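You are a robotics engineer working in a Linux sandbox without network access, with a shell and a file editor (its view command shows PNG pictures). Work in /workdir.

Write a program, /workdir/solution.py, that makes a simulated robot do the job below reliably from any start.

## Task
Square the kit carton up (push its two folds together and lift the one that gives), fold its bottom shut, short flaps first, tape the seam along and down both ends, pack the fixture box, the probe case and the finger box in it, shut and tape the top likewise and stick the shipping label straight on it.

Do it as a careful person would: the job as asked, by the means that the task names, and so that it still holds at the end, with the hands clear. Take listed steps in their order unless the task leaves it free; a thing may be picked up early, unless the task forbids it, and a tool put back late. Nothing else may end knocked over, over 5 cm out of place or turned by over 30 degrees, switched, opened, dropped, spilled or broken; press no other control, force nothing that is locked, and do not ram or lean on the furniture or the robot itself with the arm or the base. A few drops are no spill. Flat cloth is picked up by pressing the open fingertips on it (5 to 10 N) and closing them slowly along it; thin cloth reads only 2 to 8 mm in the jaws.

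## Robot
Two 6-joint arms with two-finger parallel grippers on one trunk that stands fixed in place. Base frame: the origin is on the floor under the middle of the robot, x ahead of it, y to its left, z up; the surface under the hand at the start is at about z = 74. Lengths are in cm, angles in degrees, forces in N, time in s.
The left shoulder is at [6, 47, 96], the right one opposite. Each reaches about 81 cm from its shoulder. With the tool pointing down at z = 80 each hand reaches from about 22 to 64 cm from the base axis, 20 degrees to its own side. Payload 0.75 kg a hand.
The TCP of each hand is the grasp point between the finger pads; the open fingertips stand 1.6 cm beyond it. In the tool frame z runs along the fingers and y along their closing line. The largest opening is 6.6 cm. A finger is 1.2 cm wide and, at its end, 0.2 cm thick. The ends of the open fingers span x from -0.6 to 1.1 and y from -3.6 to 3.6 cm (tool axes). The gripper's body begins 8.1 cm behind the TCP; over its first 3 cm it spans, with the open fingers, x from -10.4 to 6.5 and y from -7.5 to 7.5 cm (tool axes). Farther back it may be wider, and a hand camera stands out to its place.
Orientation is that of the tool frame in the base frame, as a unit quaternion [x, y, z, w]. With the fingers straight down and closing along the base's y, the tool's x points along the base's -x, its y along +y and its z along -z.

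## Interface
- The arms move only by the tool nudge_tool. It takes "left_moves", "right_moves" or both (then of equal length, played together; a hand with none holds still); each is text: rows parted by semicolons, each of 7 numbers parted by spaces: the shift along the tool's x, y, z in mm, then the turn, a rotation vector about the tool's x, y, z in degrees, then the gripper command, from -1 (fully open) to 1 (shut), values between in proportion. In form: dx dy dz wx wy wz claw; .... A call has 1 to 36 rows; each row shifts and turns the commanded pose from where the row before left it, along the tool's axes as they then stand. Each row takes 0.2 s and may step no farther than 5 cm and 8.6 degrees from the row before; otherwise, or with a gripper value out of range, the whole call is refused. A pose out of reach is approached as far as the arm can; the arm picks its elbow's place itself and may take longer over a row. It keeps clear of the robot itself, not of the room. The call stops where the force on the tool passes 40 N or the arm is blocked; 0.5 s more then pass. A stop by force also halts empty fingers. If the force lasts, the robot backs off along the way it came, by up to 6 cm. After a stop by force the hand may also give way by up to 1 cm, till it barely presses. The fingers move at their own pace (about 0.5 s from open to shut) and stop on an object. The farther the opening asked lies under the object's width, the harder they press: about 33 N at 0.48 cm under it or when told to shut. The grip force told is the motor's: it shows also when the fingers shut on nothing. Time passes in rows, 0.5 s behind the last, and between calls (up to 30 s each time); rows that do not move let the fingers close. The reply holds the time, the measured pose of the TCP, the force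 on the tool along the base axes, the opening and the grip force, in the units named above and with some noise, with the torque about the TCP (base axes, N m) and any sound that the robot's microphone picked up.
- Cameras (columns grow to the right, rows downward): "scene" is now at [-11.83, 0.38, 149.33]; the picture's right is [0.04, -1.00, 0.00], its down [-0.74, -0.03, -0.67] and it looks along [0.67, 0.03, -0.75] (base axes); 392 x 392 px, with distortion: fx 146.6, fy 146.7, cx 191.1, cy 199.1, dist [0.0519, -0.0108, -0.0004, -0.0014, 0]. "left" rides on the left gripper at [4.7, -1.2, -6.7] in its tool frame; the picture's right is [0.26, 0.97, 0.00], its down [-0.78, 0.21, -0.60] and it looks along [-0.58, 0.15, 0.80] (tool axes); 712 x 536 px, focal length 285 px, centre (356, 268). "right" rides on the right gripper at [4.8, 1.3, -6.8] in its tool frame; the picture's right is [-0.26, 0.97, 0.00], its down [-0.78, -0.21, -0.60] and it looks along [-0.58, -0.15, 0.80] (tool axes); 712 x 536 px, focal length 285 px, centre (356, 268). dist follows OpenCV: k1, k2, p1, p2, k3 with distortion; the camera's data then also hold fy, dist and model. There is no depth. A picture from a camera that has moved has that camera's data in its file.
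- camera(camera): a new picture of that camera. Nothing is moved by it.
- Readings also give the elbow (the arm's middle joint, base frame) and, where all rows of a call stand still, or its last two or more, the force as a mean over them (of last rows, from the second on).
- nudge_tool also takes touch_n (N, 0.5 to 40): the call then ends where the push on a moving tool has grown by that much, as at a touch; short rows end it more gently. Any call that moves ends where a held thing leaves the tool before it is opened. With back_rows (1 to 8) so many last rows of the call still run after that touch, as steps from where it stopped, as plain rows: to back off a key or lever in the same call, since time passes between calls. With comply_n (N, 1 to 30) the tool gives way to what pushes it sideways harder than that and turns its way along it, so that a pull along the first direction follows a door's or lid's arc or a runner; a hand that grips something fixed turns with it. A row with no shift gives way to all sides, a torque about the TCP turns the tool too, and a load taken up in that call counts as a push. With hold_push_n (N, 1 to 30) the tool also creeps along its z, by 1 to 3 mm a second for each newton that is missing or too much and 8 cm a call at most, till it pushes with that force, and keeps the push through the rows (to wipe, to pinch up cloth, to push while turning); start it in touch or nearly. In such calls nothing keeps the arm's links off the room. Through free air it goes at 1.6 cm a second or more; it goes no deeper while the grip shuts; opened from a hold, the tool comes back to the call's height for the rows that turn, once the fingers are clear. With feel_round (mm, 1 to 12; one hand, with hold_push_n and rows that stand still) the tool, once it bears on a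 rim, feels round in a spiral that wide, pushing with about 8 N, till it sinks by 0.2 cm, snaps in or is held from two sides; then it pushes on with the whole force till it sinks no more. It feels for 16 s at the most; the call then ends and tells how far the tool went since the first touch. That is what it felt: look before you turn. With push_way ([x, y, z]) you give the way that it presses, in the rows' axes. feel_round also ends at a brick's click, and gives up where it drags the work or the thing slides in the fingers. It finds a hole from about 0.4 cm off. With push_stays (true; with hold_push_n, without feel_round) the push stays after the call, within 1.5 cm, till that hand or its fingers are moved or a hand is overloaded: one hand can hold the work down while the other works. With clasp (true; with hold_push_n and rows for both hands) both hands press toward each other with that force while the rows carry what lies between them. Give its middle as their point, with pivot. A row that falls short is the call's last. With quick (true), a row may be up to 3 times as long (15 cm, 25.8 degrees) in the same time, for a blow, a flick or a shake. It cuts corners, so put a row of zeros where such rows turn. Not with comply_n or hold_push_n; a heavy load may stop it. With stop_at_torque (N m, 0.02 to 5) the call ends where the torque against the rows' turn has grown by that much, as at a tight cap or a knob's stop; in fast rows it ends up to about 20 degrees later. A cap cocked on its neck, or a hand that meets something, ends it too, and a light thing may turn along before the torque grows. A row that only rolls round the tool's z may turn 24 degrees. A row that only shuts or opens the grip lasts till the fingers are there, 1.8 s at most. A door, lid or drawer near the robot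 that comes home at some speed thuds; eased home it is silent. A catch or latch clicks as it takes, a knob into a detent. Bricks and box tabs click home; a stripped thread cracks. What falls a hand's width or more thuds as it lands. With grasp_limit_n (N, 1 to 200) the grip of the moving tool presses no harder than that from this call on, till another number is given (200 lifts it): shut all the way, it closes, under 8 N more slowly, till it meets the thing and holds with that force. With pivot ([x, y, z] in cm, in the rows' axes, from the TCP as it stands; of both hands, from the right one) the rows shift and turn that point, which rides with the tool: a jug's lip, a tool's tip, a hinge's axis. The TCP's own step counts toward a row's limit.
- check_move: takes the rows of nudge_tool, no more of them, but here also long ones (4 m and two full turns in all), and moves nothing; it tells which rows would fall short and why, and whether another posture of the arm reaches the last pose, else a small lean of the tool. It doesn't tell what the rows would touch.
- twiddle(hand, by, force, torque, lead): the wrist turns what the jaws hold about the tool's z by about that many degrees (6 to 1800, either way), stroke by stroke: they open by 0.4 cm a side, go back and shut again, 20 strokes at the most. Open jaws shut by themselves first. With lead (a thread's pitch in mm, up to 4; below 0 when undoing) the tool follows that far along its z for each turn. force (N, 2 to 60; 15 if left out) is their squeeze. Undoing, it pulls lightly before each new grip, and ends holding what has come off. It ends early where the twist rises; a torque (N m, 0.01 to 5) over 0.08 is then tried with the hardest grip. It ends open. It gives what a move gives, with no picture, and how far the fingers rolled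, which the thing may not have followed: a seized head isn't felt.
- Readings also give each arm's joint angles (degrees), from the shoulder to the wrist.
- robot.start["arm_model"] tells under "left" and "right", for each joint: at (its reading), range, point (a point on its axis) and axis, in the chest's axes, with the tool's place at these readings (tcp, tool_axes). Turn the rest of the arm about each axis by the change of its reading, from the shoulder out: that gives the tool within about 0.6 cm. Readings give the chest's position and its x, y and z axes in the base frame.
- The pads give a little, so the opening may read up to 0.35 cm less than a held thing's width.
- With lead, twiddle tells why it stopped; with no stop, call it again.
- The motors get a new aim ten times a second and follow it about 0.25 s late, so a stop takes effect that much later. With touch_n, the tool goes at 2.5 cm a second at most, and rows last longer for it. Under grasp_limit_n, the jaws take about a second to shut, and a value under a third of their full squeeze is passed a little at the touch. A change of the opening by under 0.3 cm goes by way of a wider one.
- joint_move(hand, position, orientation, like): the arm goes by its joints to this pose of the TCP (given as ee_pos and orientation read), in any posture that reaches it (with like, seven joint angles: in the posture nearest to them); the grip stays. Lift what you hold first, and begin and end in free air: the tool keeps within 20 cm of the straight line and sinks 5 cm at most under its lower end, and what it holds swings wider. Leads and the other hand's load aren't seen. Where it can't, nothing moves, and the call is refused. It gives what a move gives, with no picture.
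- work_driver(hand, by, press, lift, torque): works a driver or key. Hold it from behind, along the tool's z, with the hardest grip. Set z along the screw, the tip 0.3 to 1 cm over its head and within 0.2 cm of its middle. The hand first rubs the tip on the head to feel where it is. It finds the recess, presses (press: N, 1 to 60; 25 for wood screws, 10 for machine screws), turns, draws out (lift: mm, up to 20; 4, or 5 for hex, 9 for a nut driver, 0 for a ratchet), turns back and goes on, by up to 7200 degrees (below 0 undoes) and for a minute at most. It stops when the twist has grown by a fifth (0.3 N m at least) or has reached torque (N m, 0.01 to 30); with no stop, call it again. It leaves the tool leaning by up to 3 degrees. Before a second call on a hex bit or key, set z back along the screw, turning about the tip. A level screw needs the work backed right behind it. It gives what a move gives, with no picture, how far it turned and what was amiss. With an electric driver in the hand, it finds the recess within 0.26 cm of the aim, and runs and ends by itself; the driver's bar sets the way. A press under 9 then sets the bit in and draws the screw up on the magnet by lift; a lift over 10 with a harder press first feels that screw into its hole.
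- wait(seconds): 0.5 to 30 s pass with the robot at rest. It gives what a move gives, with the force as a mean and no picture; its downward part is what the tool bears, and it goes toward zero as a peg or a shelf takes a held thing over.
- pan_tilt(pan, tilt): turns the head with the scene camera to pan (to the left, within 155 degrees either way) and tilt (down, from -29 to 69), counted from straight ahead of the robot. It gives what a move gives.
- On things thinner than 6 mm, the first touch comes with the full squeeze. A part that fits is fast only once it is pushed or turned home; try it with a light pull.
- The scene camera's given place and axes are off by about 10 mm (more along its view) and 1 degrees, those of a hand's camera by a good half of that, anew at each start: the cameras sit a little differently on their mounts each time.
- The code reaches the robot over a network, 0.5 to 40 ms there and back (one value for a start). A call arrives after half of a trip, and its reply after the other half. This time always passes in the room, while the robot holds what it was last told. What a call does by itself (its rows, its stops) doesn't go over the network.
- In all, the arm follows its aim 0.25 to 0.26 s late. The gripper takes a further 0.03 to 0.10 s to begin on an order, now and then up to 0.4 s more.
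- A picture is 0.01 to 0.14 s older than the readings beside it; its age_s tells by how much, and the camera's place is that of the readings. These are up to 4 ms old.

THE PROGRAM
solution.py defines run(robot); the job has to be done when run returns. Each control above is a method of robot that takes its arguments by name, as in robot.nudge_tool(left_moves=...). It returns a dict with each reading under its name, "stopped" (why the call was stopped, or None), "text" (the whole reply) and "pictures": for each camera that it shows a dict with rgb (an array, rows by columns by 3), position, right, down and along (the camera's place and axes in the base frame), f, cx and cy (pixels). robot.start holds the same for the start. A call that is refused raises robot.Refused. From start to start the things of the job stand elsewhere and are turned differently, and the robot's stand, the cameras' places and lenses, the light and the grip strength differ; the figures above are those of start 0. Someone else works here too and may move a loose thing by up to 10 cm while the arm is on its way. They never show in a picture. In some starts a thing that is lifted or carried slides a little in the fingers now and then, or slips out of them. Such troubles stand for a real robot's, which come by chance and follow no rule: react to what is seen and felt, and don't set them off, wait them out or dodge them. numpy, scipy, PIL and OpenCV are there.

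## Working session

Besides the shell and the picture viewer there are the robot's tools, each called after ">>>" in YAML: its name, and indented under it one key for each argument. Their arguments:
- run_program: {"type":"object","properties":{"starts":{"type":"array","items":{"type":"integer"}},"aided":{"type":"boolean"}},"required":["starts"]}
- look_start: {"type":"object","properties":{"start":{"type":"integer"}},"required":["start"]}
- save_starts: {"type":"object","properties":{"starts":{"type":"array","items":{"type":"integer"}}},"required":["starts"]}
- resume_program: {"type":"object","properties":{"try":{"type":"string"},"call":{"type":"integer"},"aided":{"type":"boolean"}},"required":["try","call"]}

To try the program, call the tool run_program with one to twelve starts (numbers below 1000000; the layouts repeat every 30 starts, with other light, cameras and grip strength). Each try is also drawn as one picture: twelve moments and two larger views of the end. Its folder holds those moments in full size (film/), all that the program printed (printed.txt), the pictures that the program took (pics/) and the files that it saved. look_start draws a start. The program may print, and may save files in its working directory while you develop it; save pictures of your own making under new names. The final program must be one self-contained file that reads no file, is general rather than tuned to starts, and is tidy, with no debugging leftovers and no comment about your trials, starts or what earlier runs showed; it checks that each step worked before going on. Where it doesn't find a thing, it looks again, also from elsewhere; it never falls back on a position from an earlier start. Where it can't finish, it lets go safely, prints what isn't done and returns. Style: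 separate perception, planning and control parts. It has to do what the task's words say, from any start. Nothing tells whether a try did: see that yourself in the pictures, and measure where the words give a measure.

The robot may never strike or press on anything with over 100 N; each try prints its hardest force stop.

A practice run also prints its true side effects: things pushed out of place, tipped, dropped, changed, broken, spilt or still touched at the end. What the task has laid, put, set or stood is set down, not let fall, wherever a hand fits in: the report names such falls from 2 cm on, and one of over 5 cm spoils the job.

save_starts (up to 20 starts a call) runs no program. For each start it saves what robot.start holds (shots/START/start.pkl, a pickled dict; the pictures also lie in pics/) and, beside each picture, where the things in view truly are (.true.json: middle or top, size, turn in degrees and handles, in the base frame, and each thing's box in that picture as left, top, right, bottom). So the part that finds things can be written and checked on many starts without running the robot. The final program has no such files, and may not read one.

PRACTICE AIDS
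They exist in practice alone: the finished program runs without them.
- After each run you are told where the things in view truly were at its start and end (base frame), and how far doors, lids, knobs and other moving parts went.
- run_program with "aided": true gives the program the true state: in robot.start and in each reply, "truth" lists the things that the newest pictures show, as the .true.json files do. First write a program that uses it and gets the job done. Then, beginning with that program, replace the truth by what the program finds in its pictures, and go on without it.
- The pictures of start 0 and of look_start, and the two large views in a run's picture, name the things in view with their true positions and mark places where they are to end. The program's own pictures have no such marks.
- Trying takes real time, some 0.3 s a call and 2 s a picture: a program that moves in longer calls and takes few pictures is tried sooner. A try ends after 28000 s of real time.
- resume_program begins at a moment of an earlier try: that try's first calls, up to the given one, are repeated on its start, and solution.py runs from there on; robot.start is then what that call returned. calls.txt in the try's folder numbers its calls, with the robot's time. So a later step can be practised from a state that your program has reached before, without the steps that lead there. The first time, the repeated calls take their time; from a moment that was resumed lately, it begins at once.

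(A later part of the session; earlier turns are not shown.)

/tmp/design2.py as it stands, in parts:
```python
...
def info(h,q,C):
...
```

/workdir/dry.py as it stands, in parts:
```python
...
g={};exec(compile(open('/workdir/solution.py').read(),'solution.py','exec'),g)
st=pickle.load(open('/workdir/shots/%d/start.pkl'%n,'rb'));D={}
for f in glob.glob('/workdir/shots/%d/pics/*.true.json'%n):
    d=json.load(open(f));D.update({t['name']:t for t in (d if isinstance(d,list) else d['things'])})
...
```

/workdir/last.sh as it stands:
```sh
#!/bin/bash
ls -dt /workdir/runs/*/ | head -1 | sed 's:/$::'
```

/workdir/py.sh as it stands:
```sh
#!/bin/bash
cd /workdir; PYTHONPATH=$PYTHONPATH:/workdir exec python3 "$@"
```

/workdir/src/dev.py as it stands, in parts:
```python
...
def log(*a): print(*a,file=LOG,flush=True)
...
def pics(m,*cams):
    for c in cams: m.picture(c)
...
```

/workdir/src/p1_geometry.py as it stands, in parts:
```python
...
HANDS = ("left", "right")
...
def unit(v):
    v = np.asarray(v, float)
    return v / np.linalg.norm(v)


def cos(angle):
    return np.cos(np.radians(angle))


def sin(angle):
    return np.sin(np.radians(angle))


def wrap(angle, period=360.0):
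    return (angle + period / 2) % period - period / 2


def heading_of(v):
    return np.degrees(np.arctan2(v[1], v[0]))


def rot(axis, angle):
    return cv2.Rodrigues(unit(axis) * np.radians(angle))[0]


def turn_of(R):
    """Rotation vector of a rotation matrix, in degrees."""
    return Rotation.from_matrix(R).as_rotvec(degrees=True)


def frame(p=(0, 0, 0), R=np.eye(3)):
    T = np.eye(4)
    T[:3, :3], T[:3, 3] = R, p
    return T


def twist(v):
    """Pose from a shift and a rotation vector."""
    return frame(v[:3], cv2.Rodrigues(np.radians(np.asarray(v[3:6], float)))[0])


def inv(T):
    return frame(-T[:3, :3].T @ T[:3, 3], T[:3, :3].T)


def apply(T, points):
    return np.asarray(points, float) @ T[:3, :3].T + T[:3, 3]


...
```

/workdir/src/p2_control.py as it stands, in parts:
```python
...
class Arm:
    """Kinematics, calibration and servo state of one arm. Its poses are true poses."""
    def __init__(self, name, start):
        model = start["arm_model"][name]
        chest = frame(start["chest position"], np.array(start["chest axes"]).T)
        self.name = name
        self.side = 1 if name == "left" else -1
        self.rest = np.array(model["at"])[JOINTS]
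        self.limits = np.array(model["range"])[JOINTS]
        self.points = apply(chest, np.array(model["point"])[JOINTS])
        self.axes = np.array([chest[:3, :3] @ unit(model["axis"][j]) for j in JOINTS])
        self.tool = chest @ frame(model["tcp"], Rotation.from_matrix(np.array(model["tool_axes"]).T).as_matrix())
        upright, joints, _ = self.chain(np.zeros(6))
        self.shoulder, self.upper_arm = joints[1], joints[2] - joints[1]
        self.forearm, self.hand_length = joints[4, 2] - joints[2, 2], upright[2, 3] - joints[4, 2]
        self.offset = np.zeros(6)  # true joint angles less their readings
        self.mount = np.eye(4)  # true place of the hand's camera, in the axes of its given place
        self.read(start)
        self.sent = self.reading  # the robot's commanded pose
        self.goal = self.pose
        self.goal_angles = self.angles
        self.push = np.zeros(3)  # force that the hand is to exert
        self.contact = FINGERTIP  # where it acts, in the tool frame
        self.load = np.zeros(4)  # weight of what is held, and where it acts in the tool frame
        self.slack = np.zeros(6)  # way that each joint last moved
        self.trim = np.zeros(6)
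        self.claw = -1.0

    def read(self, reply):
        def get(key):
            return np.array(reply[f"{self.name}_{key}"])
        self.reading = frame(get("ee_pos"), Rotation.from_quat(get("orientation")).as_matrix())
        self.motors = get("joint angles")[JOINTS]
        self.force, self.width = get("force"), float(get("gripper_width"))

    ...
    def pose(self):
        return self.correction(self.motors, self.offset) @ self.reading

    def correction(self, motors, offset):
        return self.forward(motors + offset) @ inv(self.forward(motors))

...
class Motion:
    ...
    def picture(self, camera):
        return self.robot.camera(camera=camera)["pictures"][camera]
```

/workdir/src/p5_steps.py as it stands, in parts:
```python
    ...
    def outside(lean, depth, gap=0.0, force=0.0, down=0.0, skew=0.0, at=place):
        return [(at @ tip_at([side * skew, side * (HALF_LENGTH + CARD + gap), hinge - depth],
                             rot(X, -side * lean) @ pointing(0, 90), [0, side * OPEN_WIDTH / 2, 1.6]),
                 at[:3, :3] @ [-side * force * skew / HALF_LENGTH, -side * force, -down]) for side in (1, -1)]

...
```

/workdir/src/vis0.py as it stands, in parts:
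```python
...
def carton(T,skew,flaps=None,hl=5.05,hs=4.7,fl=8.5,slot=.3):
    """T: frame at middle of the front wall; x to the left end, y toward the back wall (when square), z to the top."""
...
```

```bash
cd /workdir && cp -r src /tmp/src_backup_ctx5 && cat > src/p0_head.py <<'E'
"""Erects, packs, tapes and labels the kit carton.

Parts: geometry, the things' measures, control, perception, planning.
"""
import itertools

import cv2
import numpy as np
from scipy.optimize import least_squares
from scipy.spatial.transform import Rotation

E
python3 - <<'E'
s=open('/workdir/src/p1_geometry.py').read()
s=s[s.index('# ====='):]
open('/workdir/src/p1_geometry.py','w').write(s)
s=open('/workdir/src/p2_control.py').read()
s=s.replace("        self.mount = np.eye(4)  # true place of the hand's camera, in the axes of its given place\n","")
open('/workdir/src/p2_control.py','w').write(s)
E
cat > src/p1b_things.py <<'E'
# ======================================================================================
# The things: their measures, and their shapes as lists of blocks (a pose and half sizes)
# ======================================================================================

TABLE = 74.0
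HALF_LENGTH, HALF_WIDTH, CARD, FLAP = 12.0, 8.5, 0.35, 8.5  # the carton's inside, its card and its flaps
LONG_HINGE, SHORT_HINGE = 5.07, 4.7  # from the walls' middle


def on_table(x, y, heading=0.0):
    return frame([x, y, TABLE], rot(Z, heading))


def carton_blocks(place, turns, shear=88.0, bottom=(0, 0, 0, 0), top=(0, 0, 0, 0)):
    """The carton over its place, a frame on the table with y along the seam.

    It has been tipped over so many times from lying with its bottom toward the robot. Shear is the angle between its
    walls. The flaps' angles count inward: front, back, left, right.
    """
    across = HALF_WIDTH * np.array([sin(shear), cos(shear), 0])
    height = [CARD + across[0], LONG_HINGE + FLAP, CARD + across[0], LONG_HINGE + CARD / 2][turns]
    body = place @ frame(height * Z, rot(Y, 90 * (turns + 1)))
    walls = [(across, Y), (-across, -Y), (HALF_LENGTH * Y, -unit(across)), (-HALF_LENGTH * Y, unit(across))]
    blocks = []
    for k, (middle, along) in enumerate(walls):
        half, hinge = (HALF_LENGTH, LONG_HINGE) if k < 2 else (HALF_WIDTH, SHORT_HINGE)
        out = np.cross(along, Z)
        wall = body @ frame(middle + CARD / 2 * out, np.c_[out, along, Z])
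        blocks.append((wall, (CARD / 2, half, hinge)))
        for end, angles in ((-1, bottom), (1, top)):
            flap = wall @ frame(end * hinge * Z, rot(Y, -end * angles[k])) @ frame(end * FLAP / 2 * Z)
            blocks.append((flap, (CARD / 2, half - CARD, FLAP / 2)))
    return blocks


E
cat > src/p3_camera.py <<'E'
# ======================================================================================
# Perception: cameras, colours and outlines
# ======================================================================================


class Camera:
    """What is learnt about a camera: its true place on its mount and the colour that it gives the grey table."""

    def __init__(self, picture, arm=None):
        self.arm, self.mount, self.grey = arm, np.eye(4), np.ones(3)
        table = View(picture, self).unrolled(on_table(46, 0), 16, 44, 1).reshape(-1, 3)
        tint = np.log((table[:, 0] + 1) / (table[:, 2] + 1))
        self.grey = np.median(table[(tint > -0.4) & (tint < 0.16) & (table.mean(1) > 64)], axis=0)


class View:
    """A picture together with the camera that took it."""

    def __init__(self, picture, camera):
        self.camera = camera
        self.colour = ((np.asarray(picture["rgb"]) + 4.0) / camera.grey).astype(np.float32)
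        self.K = np.array([[picture["f"], 0, picture["cx"]], [0, picture.get("fy", picture["f"]), picture["cy"]],
                           [0, 0, 1]])
        self.lens = np.array(picture.get("dist", np.zeros(5)), float)
        axes = np.array([picture["right"], picture["down"], picture["along"]]).T
        self.given = frame(picture["position"], Rotation.from_matrix(axes).as_matrix())
        self.motors = camera.arm and camera.arm.motors
        self.place()

    def place(self):
        """Works out the camera's true pose from the calibration."""
        arm = self.camera.arm
        self.pose = (arm.correction(self.motors, arm.offset) if arm else np.eye(4)) @ self.given @ self.camera.mount

    def rays(self, pixels):
        """Unit directions, in the camera's axes."""
        flat = cv2.undistortPoints(np.asarray(pixels, float).reshape(-1, 1, 2), self.K, self.lens)[:, 0]
        rays = np.c_[flat, np.ones(len(flat))]
        return rays / np.linalg.norm(rays, axis=1, keepdims=True)

    def project(self, points):
        """Pixels of points; those behind or far beside the camera land outside the picture."""
        local = apply(inv(self.pose), points)
        ahead = local[..., 2] > 0.4 * np.linalg.norm(local[..., :2], axis=-1)
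        x, y = np.moveaxis(local[..., :2] / np.where(ahead, local[..., 2], np.inf)[..., None], -1, 0)
        (k1, k2, p1, p2, k3), r2 = self.lens, x * x + y * y
        swell = 1 + r2 * (k1 + r2 * (k2 + r2 * k3))
        bent = np.stack([x * swell + 2 * p1 * x * y + p2 * (r2 + 2 * x * x),
                         y * swell + 2 * p2 * x * y + p1 * (r2 + 2 * y * y)], -1)
        return np.where(ahead[..., None], bent * np.diag(self.K)[:2] + self.K[:2, 2], -1000.0)

    def on_level(self, pixels, height):
        """Where the pixels' rays meet a level plane."""
        ways = self.rays(pixels) @ self.pose[:3, :3].T
        return self.pose[:3, 3] + ways * ((height - self.pose[2, 3]) / np.minimum(ways[:, 2], -1e-3))[:, None]

    def unrolled(self, plane, half_x, half_y, per_cm):
        """The picture as it lies on the xy plane of a pose; columns run along x and rows along y."""
        xs, ys = np.meshgrid(*[np.arange(-round(h * per_cm), round(h * per_cm) + 1) / per_cm for h in (half_x, half_y)])
        return sample(self.colour, self.project(apply(plane, np.stack([xs, ys, 0 * xs], -1))))


def sample(image, pixels):
    """An image's values at a table of pixels; zero outside."""
    return cv2.remap(image, pixels.astype(np.float32), None, cv2.INTER_LINEAR)


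def paint(colour, name):
    """Where an image, balanced on the table's grey, shows a colour."""
    red, green, blue = np.moveaxis(np.log(cv2.GaussianBlur(colour, (0, 0), 0.7) + 1e-3), -1, 0)
    warm, yellow, value = red - green, green - blue, np.exp(np.maximum(np.maximum(red, green), blue))
    amber = (warm > 0.27) & (yellow > 0.55)
    return {"card": (warm + yellow > 0.3) & (yellow > 0.15) & (warm > 0.08) & (warm < 0.42) & ~amber & (value > 0.15),
            "amber": amber & (warm < 0.6) & (value > 0.15),
            "red": (warm > 0.5) & (yellow < 0.35) & (value > 0.2),
            "orange": (warm > 0.5) & (yellow > 0.35) & (value > 0.2),
            "blue": (warm + yellow < -0.4) & (value > 0.2),
            "black": (value < 0.42) & (abs(warm + yellow) < 0.25)}[name]


def morph(mask, operation, size):
    return cv2.morphologyEx(mask.astype(np.uint8), operation, cv2.getStructuringElement(cv2.MORPH_ELLIPSE, (size, size)))


SIDE_A, SIDE_B = np.array([(np.eye(3)[a] * s, np.eye(3)[(a + 1) % 3] * t)
                           for a in range(3) for s in (-1, 1) for t in (-1, 1)]).transpose(1, 0, 2)  # at each edge


def outline_gaps(blocks, view, rays):
    """By how many pixels rays pass outside the outline of the blocks."""
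    poses, halves = map(np.array, zip(*blocks))
    poses = inv(view.pose) @ poses
    eye = -np.einsum("nji,nj->ni", poses[:, :3, :3], poses[:, :3, 3])
    bounding = (eye @ SIDE_A.T > halves @ abs(SIDE_A).T) != (eye @ SIDE_B.T > halves @ abs(SIDE_B).T)
    normals = np.cross((SIDE_A + SIDE_B) * halves[:, None] - eye[:, None], np.cross(SIDE_A, SIDE_B))
    normals *= np.sign((normals * (SIDE_A + SIDE_B)).sum(-1, keepdims=True)) / np.linalg.norm(normals, axis=-1, keepdims=True)
    gaps = np.einsum("nij,nej->nei", poses[:, :3, :3], normals) @ rays.T
    return view.K[0, 0] * np.where(bounding[..., None], gaps, -1).max(1).min(0)


def outline_rays(view, mask, blocks, leeway):
    """Rays to the rim of those patches of a warm colour that lie within some pixels of the blocks.

    Stretches where the robot or the picture's border cuts a patch off are left out.
    """
    grain = 2 * round(view.K[0, 0] / 100) + 1
    count, labels = cv2.connectedComponents(morph(mask, cv2.MORPH_OPEN, 3))
    rows, columns = np.nonzero(labels[::2, ::2])
    if not len(rows):
        return np.zeros((0, 3))
    chosen = slice(None, None, len(rows) // 3000 + 1)
    near = outline_gaps(blocks, view, view.rays(2 * np.c_[columns, rows][chosen])) < leeway
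    owners = labels[::2, ::2][rows, columns][chosen]
    sizes, shares = np.bincount(labels.ravel()), np.bincount(owners, near, count) / (np.bincount(owners, None, count) + 0.5)
    patch = morph(((shares > 0.6) & (sizes > 0.03 * sizes[shares > 0.6].sum()))[labels], cv2.MORPH_CLOSE, grain)
    rims = cv2.findContours(patch, cv2.RETR_EXTERNAL, cv2.CHAIN_APPROX_NONE)[0]
    hidden = np.pad(morph(paint(view.colour, "black"), cv2.MORPH_OPEN, grain)[1:-1, 1:-1], 1, constant_values=1)
    hidden = morph(hidden, cv2.MORPH_DILATE, grain + 4)
    points = np.array([p for rim in rims for p in rim[::grain // 2 + 1, 0] if not hidden[p[1], p[0]]])
    if len(points) < 8:
        return np.zeros((0, 3))
    soft = cv2.GaussianBlur(patch.astype(np.float32), (0, 0), 2)
    outward = -np.stack([cv2.Sobel(soft, -1, *way)[points[:, 1], points[:, 0]] for way in ((1, 0), (0, 1))], -1)
    outward /= np.linalg.norm(outward, axis=1, keepdims=True) + 1e-9
    steps = np.arange(-2.5, 3.01, 0.5)
    warmth = sample(view.colour[..., 0] - view.colour[..., 2], points[:, None] + steps[:, None] * outward[:, None])
    fall = np.maximum(warmth[:, :-1] - warmth[:, 1:], 1e-6) ** 2
    return view.rays(points + outward * (fall @ (steps[1:] - 0.25) / fall.sum(1))[:, None])


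def fit(gaps, spreads, first=None, scales=(20, 8, 3, 1)):
    """The numbers, near zero by their spreads, that close the gaps (in pixels); gaps that won't close are ignored."""
    numbers, spreads = np.zeros(len(spreads)) if first is None else first, np.asarray(spreads, float)
    for scale in scales:
        def errors(x):
            gap = gaps(x) / scale
            return np.r_[0.3 * np.sign(gap) * np.sqrt(np.log1p(gap * gap)), x / spreads]
        numbers = least_squares(errors, numbers, x_scale=spreads, diff_step=None, ftol=2e-3, max_nfev=15).x
    return numbers


E
cat > lib.py <<'E'
import glob,pickle,json,time,sys
for f in sorted(glob.glob('/workdir/src/p[0-9]*.py')): exec(compile(open(f).read(),f,'exec'),globals())
np.set_printoptions(precision=2,suppress=True,linewidth=200)
DQ0=dict(right=[-1.67,0.03,-0.07,3.68,1.2,0.72],left=[0,0.89,-1.31,-0.74,2.22,-0.14])
CAM0=dict(right=[0.08,0.02,-0.12,0.2,0.53,0.62],left=[-0.39,0.36,-1.55,-0.11,0.26,0.12])
def start(n=0): return pickle.load(open('/workdir/shots/%d/start.pkl'%n,'rb'))
def last(): 
    import os;return max(glob.glob('/workdir/runs/*/'),key=os.path.getmtime).rstrip('/')
def views(run,st=None,cal=None):
    """cal: {name:(offset,mount)}"""
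    st=st or start(0);A={h:Arm(h,st) for h in HANDS};o=[]
    C={n:Camera(st['pictures'][n],A.get(n)) for n in ('scene',)+HANDS}
    if cal is None: cal={h:(DQ0[h],twist(CAM0[h])) for h in HANDS}
    for n,(dq,mt) in cal.items():
        C[n].mount=mt
        if n in A: A[n].offset=np.array(dq)
    for p in pickle.load(open(run+'/pics.pkl','rb')):
        a=A.get(p['cam'])
        if a: a.motors=p['motors'][p['cam']]
        v=View(p['pic'],C[p['cam']]);v.info=p;v.rgb=np.asarray(p['pic']['rgb']);v.T={t['name']:t for t in p['truth']};o.append(v)
    return o
def data(n,cal={}):
    r='/workdir/runs/057_start%d'%n;return views(r,pickle.load(open(r+'/start.pkl','rb')),cal)
def grid(im,hx,hy,k):
    im=im[::-1].copy()
    for x in range(-int(hx),int(hx)+1):
        c=int(round((x+hx)*k));im[::4,c]=(0,255,255) if x%5==0 else (0,110,110)
        if x%5==0: cv2.putText(im,str(x),(c+2,12),0,.45,(255,255,0),1)
    for y in range(-int(hy),int(hy)+1):
        r=int(round((hy-y)*k));im[r,::4]=(0,255,255) if y%5==0 else (0,110,110)
        if y%5==0: cv2.putText(im,str(y),(2,r-2),0,.45,(255,255,0),1)
    return im
def save(im,name='a'): cv2.imwrite('/workdir/v/%s.png'%name,np.ascontiguousarray(im[...,::-1]))
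def gamma(im,g=.7): return (255*(im/255.)**g).astype(np.uint8)
def u8(c): return np.clip(140*np.maximum(c,0)**.8,0,255).astype(np.uint8)
def truth(n):
    D={}
    for f in glob.glob('/workdir/shots/%d/pics/*.true.json'%n):
        d=json.load(open(f));D.update({t['name']:t for t in (d if isinstance(d,list) else d['things'])})
    return D
def draw(v,blocks=(),rays=None,k=1.,tag='',crop=None,size=None,gaps=None):
    """picture with blocks and rays; crop=(centre point, half px)"""
    im=u8(v.colour);o=np.zeros(2)
    if crop is not None:
        c=v.project(crop[0]);h=crop[1];k=size/2/h;o=c-h
        im=cv2.warpAffine(im,np.array([[k,0,-k*o[0]+(k-1)/2],[0,k,-k*o[1]+(k-1)/2]]),(size,size),flags=cv2.INTER_LINEAR)
    else: im=cv2.resize(im,None,fx=k,fy=k,interpolation=cv2.INTER_AREA if k<1 else cv2.INTER_LINEAR)
    px=lambda p:((p-o+.5)*k-.5)
    for T,h in blocks:
        for a,b in zip(SIDE_A,SIDE_B):
            P=v.project(apply(T,((a+b)+np.linspace(-1,1,8)[:,None]*np.cross(a,b))*h));P=P[P[:,0]!=-1000]
            if len(P)>1: cv2.polylines(im,[np.clip(px(P)*16,-1e6,1e6).astype(np.int32)],False,(0,230,0),1,cv2.LINE_AA,4)
    if rays is not None and len(rays):
        for i,p in enumerate(px(v.project(apply(v.pose,rays*20)))):
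            cv2.circle(im,tuple(int(t) for t in p.round()),1,(255,0,0) if gaps is None or abs(gaps[i])>1.5 else (0,80,255),-1)
    if v.camera.arm and v.pose[2,1]>0: im=im[::-1,::-1].copy()
    cv2.putText(im,str(tag),(3,14),0,.5,(255,255,0),1);return im
def sheet(ims,cols,name='a'):
    h,w=max(i.shape[0] for i in ims),max(i.shape[1] for i in ims)
    ims=[cv2.copyMakeBorder(i,0,h-i.shape[0],0,w-i.shape[1],0) for i in ims];ims+=[0*ims[0]]*(-len(ims)%cols)
    save(np.vstack([np.hstack(ims[i:i+cols]) for i in range(0,len(ims),cols)]),name)
E
sed -i '/^TABLE = 74.0$/d;/^HALF_LENGTH, HALF_WIDTH, CARD, FLAP/d;/^LONG_HINGE, SHORT_HINGE/d' src/p5_steps.py
cat > /tmp/s3.py <<'E'
from lib import *
ims=[]
for n in (0,1,14,22,24,26):
    v=data(n)[0];c=v.unrolled(on_table(48,0),28,50,4);im=u8(c)
    m=paint(c,'card');im[morph(m,cv2.MORPH_GRADIENT,3)>0]=(0,255,0)
    ims.append(np.ascontiguousarray(im.transpose(1,0,2)[::-1,::-1]));print(v.camera.grey)
sheet(ims,3)
E
./py.sh /tmp/s3.py
```

```text
[115.74 122.21 132.56]
[147.59 149.22 162.62]
[156.73 155.89 168.89]
[171.57 177.82 190.2 ]
[154.34 161.06 172.44]
[118.92 113.97 114.38]
```

View /workdir/v/a.png

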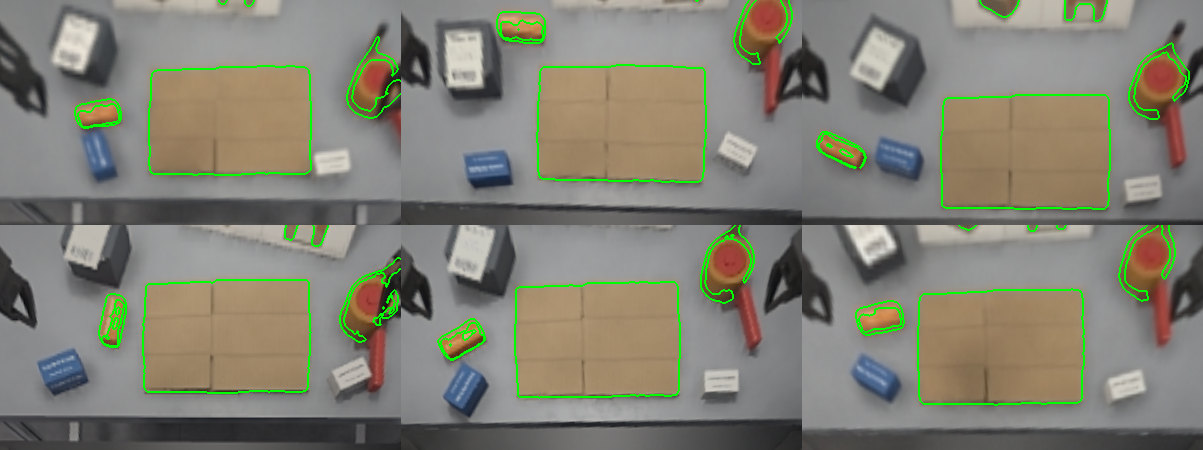

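```bash
cd /workdir && cat > src/p4_find.py <<'E'
def find_flat_carton(view):
    """The place of the flat carton, roughly, or None."""
    card = morph(paint(view.unrolled(on_table(50, 0), 30, 50, 2), "card"), cv2.MORPH_OPEN, 13)
    for rim in cv2.findContours(card, cv2.RETR_EXTERNAL, cv2.CHAIN_APPROX_SIMPLE)[0]:
        corners = cv2.boxPoints(cv2.minAreaRect(rim)) / 2 + [20, -50]
        across, along = sorted(np.diff(corners[:3], axis=0), key=np.linalg.norm)
        lengths = np.linalg.norm([across, along], axis=1)
        if abs(lengths - [2 * (LONG_HINGE + FLAP), 2 * (HALF_LENGTH + HALF_WIDTH)]).max() < 4:
            return on_table(*corners.mean(0), wrap(heading_of(along) - 90, 180))
    return None


def nudged(place, by):
    """A place shifted along its x and y and turned."""
    return place @ frame([by[0], by[1], 0], rot(Z, by[2]))


def calibrate(views, cameras, flat):
    """Finds the joints' offsets and the cameras' mounts with which all views agree on the flat carton.

    Gives the carton's place and the share of each view's outline that fits.
    """
    def blocks(x):
        for k, camera in enumerate(cameras):
            camera.mount = twist(x[3 + 12 * k:9 + 12 * k])
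            if camera.arm:
                camera.arm.offset = x[9 + 12 * k:15 + 12 * k]
        for view in views:
            view.place()
        return carton_blocks(nudged(flat, x), 0, FLAT_SHEAR)

    def gaps(x):
        shape = blocks(x)
        return [outline_gaps(shape, view, rim) for view, rim in zip(views, rims)]
    spreads = [3, 3, 3]
    for camera in cameras:
        spreads += [0.4, 0.4, 1, 0.5, 0.5, 0.5] + [3] * 6 if camera.arm else [1, 1, 2] + [1] * 9
    numbers = np.zeros(len(spreads))
    for leeway, scales in ((40, (30, 10, 3)), (6, (2, 1))):
        shape = blocks(numbers)
        rims = [outline_rays(view, paint(view.colour, "card"), shape, leeway) for view in views]
        numbers = fit(lambda x: np.concatenate(gaps(x)), spreads, numbers, scales)
    calibrate.rims=rims
    return nudged(flat, numbers), [np.mean(abs(gap) < 2) for gap in gaps(numbers) if len(gap) > 30]


E
sed -i 's/^LONG_HINGE, SHORT_HINGE = 5.07, 4.7  # from the walls. middle/&\nFLAT_SHEAR = 2.0  # between the walls of the flat carton/' src/p1b_things.py
cat > /tmp/s4.py <<'E'
from lib import *
CAL={}
for n in map(int,sys.argv[1:]):
    V=data(n);flat=find_flat_carton(V[0]);t0=time.time()
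    C={v.info['cam']:v.camera for v in V}
    P,sh=calibrate(V[:16],[C[k] for k in ('left','right','scene')],flat)
    t=V[0].T['kit carton'];Tt=on_table(*t['centre'][:2],t['yaw']+90)@frame([0,-8.5,0])
    print(n,'%.0fs'%(time.time()-t0),'coarse',(inv(Tt)@flat)[:2,3],'fine',(inv(Tt)@P)[:2,3],'%.2f'%heading_of((inv(Tt)@P)[:3,0]),np.array(sh))
    for k in C: print('  ',k,C[k].arm.offset if C[k].arm else '',C[k].mount[:3,3],turn_of(C[k].mount[:3,:3]))
    CAL[n]={k:(C[k].arm.offset if C[k].arm else None,C[k].mount) for k in C}
    pickle.dump(CAL[n],open('/tmp/cal%d.pkl'%n,'wb'))
B=carton_blocks(P,0,2)
sheet([draw(v,B,r,.55,i,gaps=outline_gaps(B,v,r)) for i,(v,r) in enumerate(zip(V[:16],calibrate.rims)) if 0<i<15 and i not in(5,6)],3)
E
./py.sh /tmp/s4.py 0 14
```

```text
0 7s coarse [-2.  -2.5] fine [-0.51  0.11] -0.12 [1.   1.   0.92 0.89 1.   1.   1.   1.   1.   1.   1.   0.99 1.   1.   1.   1.  ]
   scene  [-0.6  -0.28 -1.08] [ 0.83 -1.04 -0.06]
   right [-1.18 -0.22  0.33  3.56  1.1   1.52] [ 0.39 -0.03 -0.3 ] [0.15 0.34 0.23]
   left [ 0.35  0.14 -0.18 -0.97  1.89  0.33] [-0.28  0.23 -1.53] [-0.06  0.11  0.13]
14 8s coarse [ 0.   -0.75] fine [-0.62  0.14] -0.19 [1.   0.72 0.83 0.88 1.   1.   1.   1.   0.99 1.   1.   1.   0.86 1.   0.99 1.  ]
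   scene  [-0.12  0.24  0.94] [-0.09 -0.35 -0.22]
   right [-1.09 -0.32  0.58  3.68  0.6  -3.59] [-0.51  0.18  0.54] [-0.51  0.7   0.49]
   left [ 1.45  0.43  0.31 -4.19  0.15 -1.32] [ 0.46 -0.07  0.44] [0.35 0.06 0.02]
```

View /workdir/v/a.png

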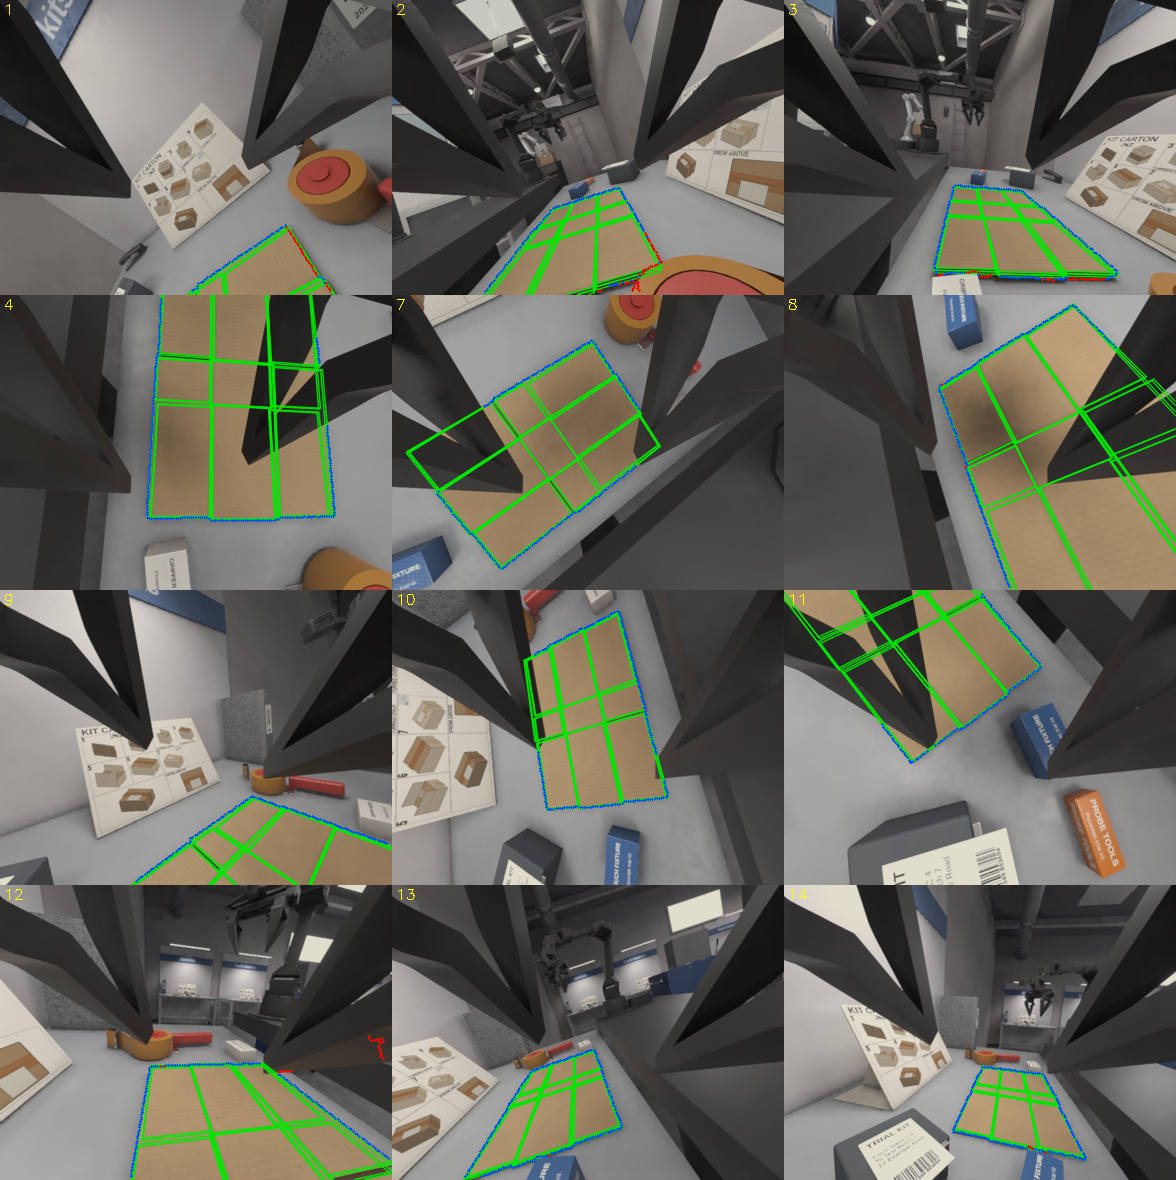

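```bash
cd /workdir && ./py.sh /tmp/s4.py 1 22 24 26; ./py.sh - <<'E'
from lib import *
for k,t in truth(0).items():
    if 'carton' in k and 'flap' not in k or 'front' in k: print(t)
E
```

```text
1 5s coarse [2.25 0.  ] fine [ 0.72 -0.25] -0.47 [1.   1.   0.92 0.92 0.99 0.92 1.   1.   1.   1.   1.   0.94 0.92 1.   1.   1.  ]
   scene  [0.15 0.2  0.7 ] [-0.45  0.18 -0.34]
   right [-0.45 -0.13 -0.04  0.75 -0.48 -2.63] [-0.32 -0.02  0.57] [-0.24 -0.06 -0.08]
   left [ 2.17  1.04 -1.08 -5.19 -2.76  2.54] [-0.04  0.28  0.6 ] [0.17 0.36 0.2 ]
22 6s coarse [ 0.25 -1.5 ] fine [ 0.33 -0.02] -0.03 [1.   1.   0.98 0.94 0.97 1.   1.   0.94 1.   1.   1.   0.99 1.   1.   1.   1.  ]
   scene  [-0.29  0.14  0.35] [ 0.27 -0.61 -0.2 ]
   right [-0.7   0.07 -0.32  1.7  -0.52  1.5 ] [-0.46 -0.11 -1.11] [-0.38 -0.53 -0.26]
   left [ 0.15  0.03 -0.02 -0.61 -0.74 -0.88] [-0.39  0.47 -0.59] [-0.   -0.38 -0.18]
24 8s coarse [4.5 1. ] fine [-0.48 -0.04] -0.22 [1.   1.   0.91 0.8  0.99 1.   1.   1.   1.   1.   1.   0.98 1.   1.   0.98 1.  ]
   scene  [ 0.14  0.94 -2.85] [-1.33  0.41  0.3 ]
   right [-1.47 -0.32  0.23  3.98  2.16  3.43] [-0.66 -0.29 -0.11] [-0.17  0.02  0.25]
   left [ 0.74  0.37 -0.18 -1.8   0.56  0.58] [-0.15  0.08 -1.11] [-0.3   0.13  0.11]
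26 7s coarse [2.5 0.5] fine [-0.42  0.05] 0.03 [1.   1.   1.   1.   1.   1.   1.   0.99 1.   1.   0.97 0.96 1.   1.   1.   1.  ]
   scene  [ 0.07  0.59 -1.3 ] [-0.79  0.11 -0.01]
   right [ 0.67  0.26 -0.33 -1.21  1.01 -0.36] [-0.18  0.52 -2.16] [-0.26  0.39  0.31]
   left [ 0.21  0.33 -0.03 -0.63  0.78 -2.09] [ 0.43 -0.09  0.41] [0.2  0.23 0.17]
{'name': 'kit carton', 'centre': [48.0, 3.5, 74.2], 'size': [24.0, 10.1, 0.4], 'yaw': -90.0, 'tilt': 0, 'foot_top_z': [74.0, 74.3], 'box': [42, 123, 242, 199]}
{'name': 'kit carton inside', 'top': [43.5, 3.5, 82.8], 'size': [22.8, 15.8], 'yaw': -90.0}
{'name': 'kit carton back wall', 'centre': [48.0, -13.5, 75.2], 'moves': 'turns', 'axis': [-1.0, 0.0, 0.0], 'pivot': [48.0, -25.5, 75.0], 'now': 178.0, 'shut_open': [90.0, 0.0], 'box': [0, 117, 76, 221]}
{'name': 'kit carton front bottom flap', 'centre': [38.6, 3.5, 74.2], 'handles': [[35.1, 7.4, 74.2]], 'moves': 'turns', 'axis': [0.0, 1.0, 0.0], 'pivot': [42.9, 3.5, 74.2], 'now': 0.0, 'shut_open': [90.0, 0.0], 'box': [0, 3, 240, 166]}
{'name': 'kit carton left wall', 'centre': [48.0, 7.0, 74.9], 'moves': 'turns', 'axis': [-1.0, 0.0, 0.0], 'pivot': [48.0, -1.5, 75.0], 'now': 2.0, 'shut_open': [90.0, 0.0], 'box': [47, 131, 241, 222]}
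{'name': 'kit carton front top flap', 'centre': [57.4, 3.5, 74.2], 'handles': [[60.9, 3.5, 74.2]], 'moves': 'turns', 'axis': [0.0, -1.0, 0.0], 'pivot': [53.1, 3.5, 74.2], 'now': 0.0, 'shut_open': [90.0, 0.0]}
```

```bash
cd /workdir && cat > /tmp/s5.py <<'E'
from lib import *
for n in (0,1,14,22,24,26):
    cal=pickle.load(open('/tmp/cal%d.pkl'%n,'rb'));V=data(n,cal)[1:15]
    t=V[0].T['kit carton'];Tt=on_table(*t['centre'][:2],t['yaw']+90)@frame([0,-8.5,0]);B=carton_blocks(Tt,0,2)
    C=[V[7].camera,V[0].camera];R=[outline_rays(v,paint(v.colour,'card'),B,15) for v in V]
    x0=np.concatenate([np.zeros(3)]+[np.r_[c.mount[:3,3],turn_of(c.mount[:3,:3]),c.arm.offset] for c in C])
    def g(x):
        for k,c in enumerate(C): c.mount=twist(x[3+12*k:9+12*k]);c.arm.offset=x[9+12*k:15+12*k]
        for v in V: v.place()
        B=carton_blocks(nudged(Tt,x),0,2);return [outline_gaps(B,v,r) for v,r in zip(V,R)]
    for s in (3,.01):
        x=fit(lambda x:np.concatenate(g(x)),[s]*3+([.4,.4,1,.5,.5,.5]+[3]*6)*2,x0,(5,2,1,1,1,.7));G=g(x);e=np.concatenate(G)
        print(n,s,len(e),'cost %.1f'%np.log1p(e*e).sum(),'med %.3f mean %.3f'%(np.median(abs(e)),np.median(e)),x[:3],x[9:15],x[21:27],x[3:6],x[15:18])
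    print('     ',np.array([np.median(a) for a in G]))
E
./py.sh /tmp/s5.py
```

```text
0 3 2134 cost 468.1 med 0.237 mean -0.015 [-0.52  0.12 -0.11] [ 0.35  0.13 -0.17 -0.95  1.9   0.36] [-1.17 -0.22  0.33  3.56  1.1   1.52] [-0.29  0.23 -1.53] [ 0.39 -0.03 -0.31]
0 0.01 2134 cost 990.1 med 0.453 mean 0.166 [-0.01  0.   -0.  ] [ 0.12  0.47 -0.73 -1.12  1.85  0.35] [-1.54 -0.02 -0.08  3.47  1.16  1.35] [-0.26  0.34 -1.48] [ 0.35  0.06 -0.3 ]
      [ 0.21 -0.5  -0.    0.05  0.47  0.01  0.42  0.66  1.4   0.14  0.16  0.07 -0.12  0.18]
1 3 2223 cost 788.8 med 0.335 mean 0.078 [ 0.72 -0.26 -0.48] [ 2.18  1.11 -1.14 -5.19 -2.74  2.56] [-0.45 -0.18  0.    0.76 -0.5  -2.65] [-0.05  0.3   0.58] [-0.33 -0.04  0.58]
1 0.01 2223 cost 1578.8 med 0.482 mean -0.143 [ 0.01  0.   -0.  ] [ 2.39  0.57 -0.45 -4.91 -2.62  2.56] [ 0.19 -0.36  0.42  0.92 -0.64 -2.38] [ 0.08 -0.2   0.49] [-0.13 -0.07  0.56]
      [-0.38  0.14 -0.16 -0.02 -0.64  0.01 -0.13 -0.39 -0.29  0.06 -0.51  0.2  -0.05 -0.15]
14 3 2140 cost 839.0 med 0.332 mean 0.069 [-0.61  0.14 -0.17] [ 1.44  0.46  0.29 -4.19  0.16 -1.3 ] [-1.11 -0.35  0.61  3.69  0.57 -3.63] [ 0.45 -0.06  0.44] [-0.54  0.17  0.54]
14 0.01 2140 cost 1370.4 med 0.485 mean 0.146 [-0.01  0.   -0.  ] [ 0.92  0.54  0.09 -4.12 -0.03 -1.53] [-1.62 -0.3   0.26  3.48  0.66 -4.18] [ 0.61 -0.2   0.74] [-0.82  0.01  0.61]
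      [ 1.13 -0.3   0.53  0.02 -0.08  0.07  0.35  0.21  1.03 -0.02  2.18  0.04  0.03  0.11]
22 3 2127 cost 532.0 med 0.259 mean -0.013 [ 0.33 -0.01 -0.01] [ 0.14  0.06 -0.04 -0.61 -0.73 -0.85] [-0.68  0.05 -0.31  1.71 -0.53  1.5 ] [-0.4   0.49 -0.59] [-0.48 -0.13 -1.1 ]
22 0.01 2127 cost 735.7 med 0.306 mean -0.136 [ 0.01  0.   -0.  ] [ 0.31 -0.18  0.3  -0.53 -0.72 -0.84] [-0.5  -0.13  0.03  1.78 -0.61  1.63] [-0.41  0.4  -0.56] [-0.34 -0.24 -1.09]
      [-0.27  0.15 -0.33  0.   -0.47 -0.03 -0.09  0.01 -0.17 -0.21  0.17  0.2  -0.55 -0.07]
24 3 2111 cost 482.3 med 0.250 mean -0.000 [-0.48 -0.04 -0.22] [ 0.73  0.36 -0.17 -1.8   0.56  0.57] [-1.46 -0.34  0.24  3.98  2.14  3.42] [-0.15  0.08 -1.11] [-0.67 -0.3  -0.11]
24 0.01 2111 cost 1004.5 med 0.403 mean 0.176 [-0.01  0.   -0.  ] [ 0.35  0.38 -0.31 -1.86  0.42  0.5 ] [-1.75 -0.09 -0.29  3.84  2.29  3.2 ] [-0.04  0.16 -1.09] [-0.74 -0.19 -0.16]
      [ 0.14  0.21  0.88  0.21  0.35 -0.05  0.21 -0.07  0.46  0.09  0.3   0.1  -0.24 -0.07]
26 3 2120 cost 437.5 med 0.294 mean -0.032 [-0.42  0.06  0.03] [ 0.21  0.33 -0.04 -0.62  0.8  -2.09] [ 0.68  0.27 -0.33 -1.21  1.01 -0.35] [ 0.41 -0.07  0.42] [-0.19  0.53 -2.17]
26 0.01 2120 cost 787.1 med 0.343 mean 0.116 [-0.01  0.   -0.  ] [-0.07  0.34 -0.14 -0.73  0.58 -2.31] [ 0.33  0.33 -0.6  -1.22  1.05 -0.5 ] [0.61 0.13 0.4 ] [-0.26  0.61 -2.15]
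      [ 0.77  0.08 -0.1   0.49  0.57  0.02 -0.07  0.06  0.35 -0.04  0.24  0.07 -0.32 -0.25]
```

```bash
cd /workdir && cat > /tmp/s6.py <<'E'
from lib import *
for n in (0,1,14,22,24,26):
    cal=pickle.load(open('/tmp/cal%d.pkl'%n,'rb'));V=data(n,cal)[1:15]
    st=pickle.load(open('runs/057_start%d/start.pkl'%n,'rb'));print(n,st['chest position'],np.array(st['chest axes']).ravel(),st['arm_model']['left']['point'][1],st['pictures']['left']['f'],V[0].T['kit carton'])
    t=V[0].T['kit carton'];Tt=on_table(*t['centre'][:2],t['yaw']+90)@frame([0,-8.5,0]);B=carton_blocks(Tt,0,2)
    C=[V[7].camera,V[0].camera];R=[outline_rays(v,paint(v.colour,'card'),B,15) for v in V]
    x0=np.concatenate([np.zeros(3)]+[np.r_[c.mount[:3,3],turn_of(c.mount[:3,:3]),c.arm.offset] for c in C]+[np.zeros(5)])
    def g(x):
        for k,c in enumerate(C): c.mount=twist(x[3+12*k:9+12*k]);c.arm.offset=x[9+12*k:15+12*k]
        for v in V: v.place()
        B=carton_blocks(nudged(Tt,x)@twist([0,0,x[27],x[28],x[29],0]),0,2)
        return [outline_gaps(B,v,r*[1+x[30+(i<7)]/100,1+x[30+(i<7)]/100,1]) for i,(v,r) in enumerate(zip(V,R))]
    for s in ([2,2,2,.001,.001],[.001]*3+[2,2],[2]*5):
        x=fit(lambda x:np.concatenate(g(x)),[3]*3+([.4,.4,1,.5,.5,.5]+[3]*6)*2+s,x0,(5,2,1,1,1,.7));G=g(x);e=np.concatenate(G)
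        print('   cost %.1f'%np.log1p(e*e).sum(),'med %.3f'%np.median(abs(e)),x[:3],x[27:],x[9:15],x[21:27])
E
./py.sh /tmp/s6.py
```

```text
0 [-0.03, 0.0, 96.0] [1. 0. 0. 0. 1. 0. 0. 0. 1.] [6.0, 47.0, 0.0] 285.0 {'name': 'kit carton', 'centre': [48.0, 3.5, 74.2], 'size': [24.0, 10.1, 0.4], 'yaw': -90.0, 'tilt': 0, 'foot_top_z': [74.0, 74.3]}
   cost 434.9 med 0.227 [-0.48  0.11 -0.12] [ 0.07  0.01 -0.3   0.   -0.  ] [ 0.34  0.1  -0.22 -0.98  1.93  0.29] [-1.2  -0.32  0.33  3.55  1.13  1.51]
   cost 416.5 med 0.207 [-0.55  0.1  -0.09] [ 0.   -0.   -0.    0.69 -1.68] [ 0.36  0.11 -0.14 -0.93  1.88  0.35] [-1.14 -0.23  0.37  3.57  1.11  1.59]
   cost 387.7 med 0.210 [-0.52  0.08 -0.11] [ 0.1   0.03 -0.26  0.47 -1.74] [ 0.36  0.07 -0.21 -0.97  1.93  0.3 ] [-1.18 -0.37  0.38  3.57  1.15  1.58]
1 [-0.02, -0.0, 95.99] [1. 0. 0. 0. 1. 0. 0. 0. 1.] [6.0, 47.0, 0.0] 285.0 {'name': 'kit carton', 'centre': [43.0, 3.5, 74.2], 'size': [24.0, 10.1, 0.4], 'yaw': -90.0, 'tilt': 0, 'foot_top_z': [74.0, 74.3]}
   cost 619.1 med 0.247 [ 0.79 -0.23 -0.44] [ 0.33 -0.21 -0.74  0.    0.  ] [ 2.1   0.73 -1.08 -5.21 -2.67  2.49] [-0.54 -0.44 -0.16  0.71 -0.22 -2.74]
   cost 772.0 med 0.330 [ 0.73 -0.24 -0.43] [ 0.   -0.   -0.    0.68  0.67] [ 2.14  1.05 -1.09 -5.16 -2.76  2.55] [-0.44 -0.17 -0.02  0.76 -0.5  -2.66]
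   cost 615.8 med 0.237 [ 0.78 -0.23 -0.44] [ 0.33 -0.22 -0.73  0.42 -0.01] [ 2.1   0.71 -1.06 -5.2  -2.68  2.48] [-0.54 -0.45 -0.16  0.71 -0.22 -2.74]
14 [0.01, -0.01, 96.0] [1. 0. 0. 0. 1. 0. 0. 0. 1.] [6.0, 47.0, 0.0] 285.0 {'name': 'kit carton', 'centre': [38.0, 3.5, 74.2], 'size': [24.0, 10.1, 0.4], 'yaw': -90.0, 'tilt': 0, 'foot_top_z': [74.0, 74.3]}
   cost 739.3 med 0.241 [-0.61  0.15 -0.25] [-0.19 -0.14  0.51 -0.   -0.  ] [ 1.46  0.56  0.36 -4.16 -0.01 -1.33] [-1.1  -0.09  0.62  3.7   0.44 -3.56]
   cost 818.9 med 0.319 [-0.62  0.14 -0.2 ] [-0.   -0.    0.   -0.35 -1.18] [ 1.46  0.47  0.27 -4.2   0.18 -1.29] [-1.13 -0.41  0.71  3.7   0.51 -3.61]
   cost 734.2 med 0.240 [-0.62  0.14 -0.27] [-0.16 -0.15  0.48 -0.16 -0.76] [ 1.47  0.53  0.35 -4.17  0.02 -1.32] [-1.12 -0.18  0.69  3.71  0.44 -3.55]
22 [0.01, 0.02, 96.0] [1. 0. 0. 0. 1. 0. 0. 0. 1.] [6.0, 47.0, 0.0] 285.0 {'name': 'kit carton', 'centre': [48.0, 3.5, 74.2], 'size': [24.0, 10.1, 0.4], 'yaw': -90.0, 'tilt': 0, 'foot_top_z': [74.0, 74.3]}
   cost 478.9 med 0.265 [ 0.36 -0.01 -0.05] [ 0.23 -0.07 -0.29  0.   -0.  ] [ 0.13 -0.16 -0.04 -0.62 -0.65 -0.89] [-0.73 -0.18 -0.31  1.71 -0.4   1.48]
   cost 521.0 med 0.251 [ 0.31 -0.02 -0.01] [ 0.   -0.   -0.    0.37 -0.73] [ 0.15  0.03 -0.02 -0.6  -0.74 -0.86] [-0.67  0.04 -0.28  1.72 -0.53  1.53]
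   cost 459.9 med 0.248 [ 0.34 -0.03 -0.05] [ 0.27 -0.06 -0.28  0.3  -1.04] [ 0.15 -0.2  -0.03 -0.61 -0.64 -0.89] [-0.72 -0.23 -0.27  1.72 -0.38  1.51]
24 [0.01, -0.0, 96.01] [1. 0. 0. 0. 1. 0. 0. 0. 1.] [6.0, 47.0, 0.0] 285.0 {'name': 'kit carton', 'centre': [43.0, 8.5, 74.2], 'size': [24.0, 10.1, 0.4], 'yaw': -90.0, 'tilt': 0, 'foot_top_z': [74.0, 74.3]}
   cost 462.7 med 0.240 [-0.49 -0.03 -0.24] [-0.19 -0.04  0.03 -0.   -0.  ] [ 0.75  0.55 -0.2  -1.81  0.48  0.58] [-1.45 -0.13  0.18  3.96  2.08  3.42]
   cost 479.7 med 0.250 [-0.49 -0.04 -0.24] [-0.   -0.   -0.    0.08 -0.82] [ 0.75  0.36 -0.17 -1.8   0.57  0.57] [-1.46 -0.36  0.26  3.98  2.14  3.44]
   cost 461.4 med 0.237 [-0.49 -0.04 -0.25] [-0.18 -0.04  0.03 -0.05 -0.55] [ 0.76  0.54 -0.2  -1.82  0.48  0.58] [-1.45 -0.15  0.2   3.95  2.08  3.43]
26 [-0.0, -0.0, 95.99] [1. 0. 0. 0. 1. 0. 0. 0. 1.] [6.0, 47.0, 0.0] 285.0 {'name': 'kit carton', 'centre': [43.0, 8.5, 74.2], 'size': [24.0, 10.1, 0.4], 'yaw': -90.0, 'tilt': 0, 'foot_top_z': [74.0, 74.3]}
   cost 344.4 med 0.244 [-0.44  0.02 -0.07] [ 0.04 -0.33  0.01  0.    0.  ] [ 0.26  0.2   0.02 -0.62  0.74 -2.05] [ 0.65  0.19 -0.28 -1.18  1.1  -0.37]
   cost 441.6 med 0.278 [-0.41  0.07  0.04] [ 0.   -0.    0.    0.03  0.97] [ 0.19  0.33 -0.04 -0.62  0.8  -2.09] [ 0.69  0.31 -0.37 -1.21  1.   -0.35]
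   cost 346.5 med 0.238 [-0.44  0.02 -0.06] [ 0.03 -0.32  0.01  0.05  0.27] [ 0.26  0.21  0.02 -0.61  0.74 -2.05] [ 0.65  0.21 -0.3  -1.18  1.09 -0.38]
```

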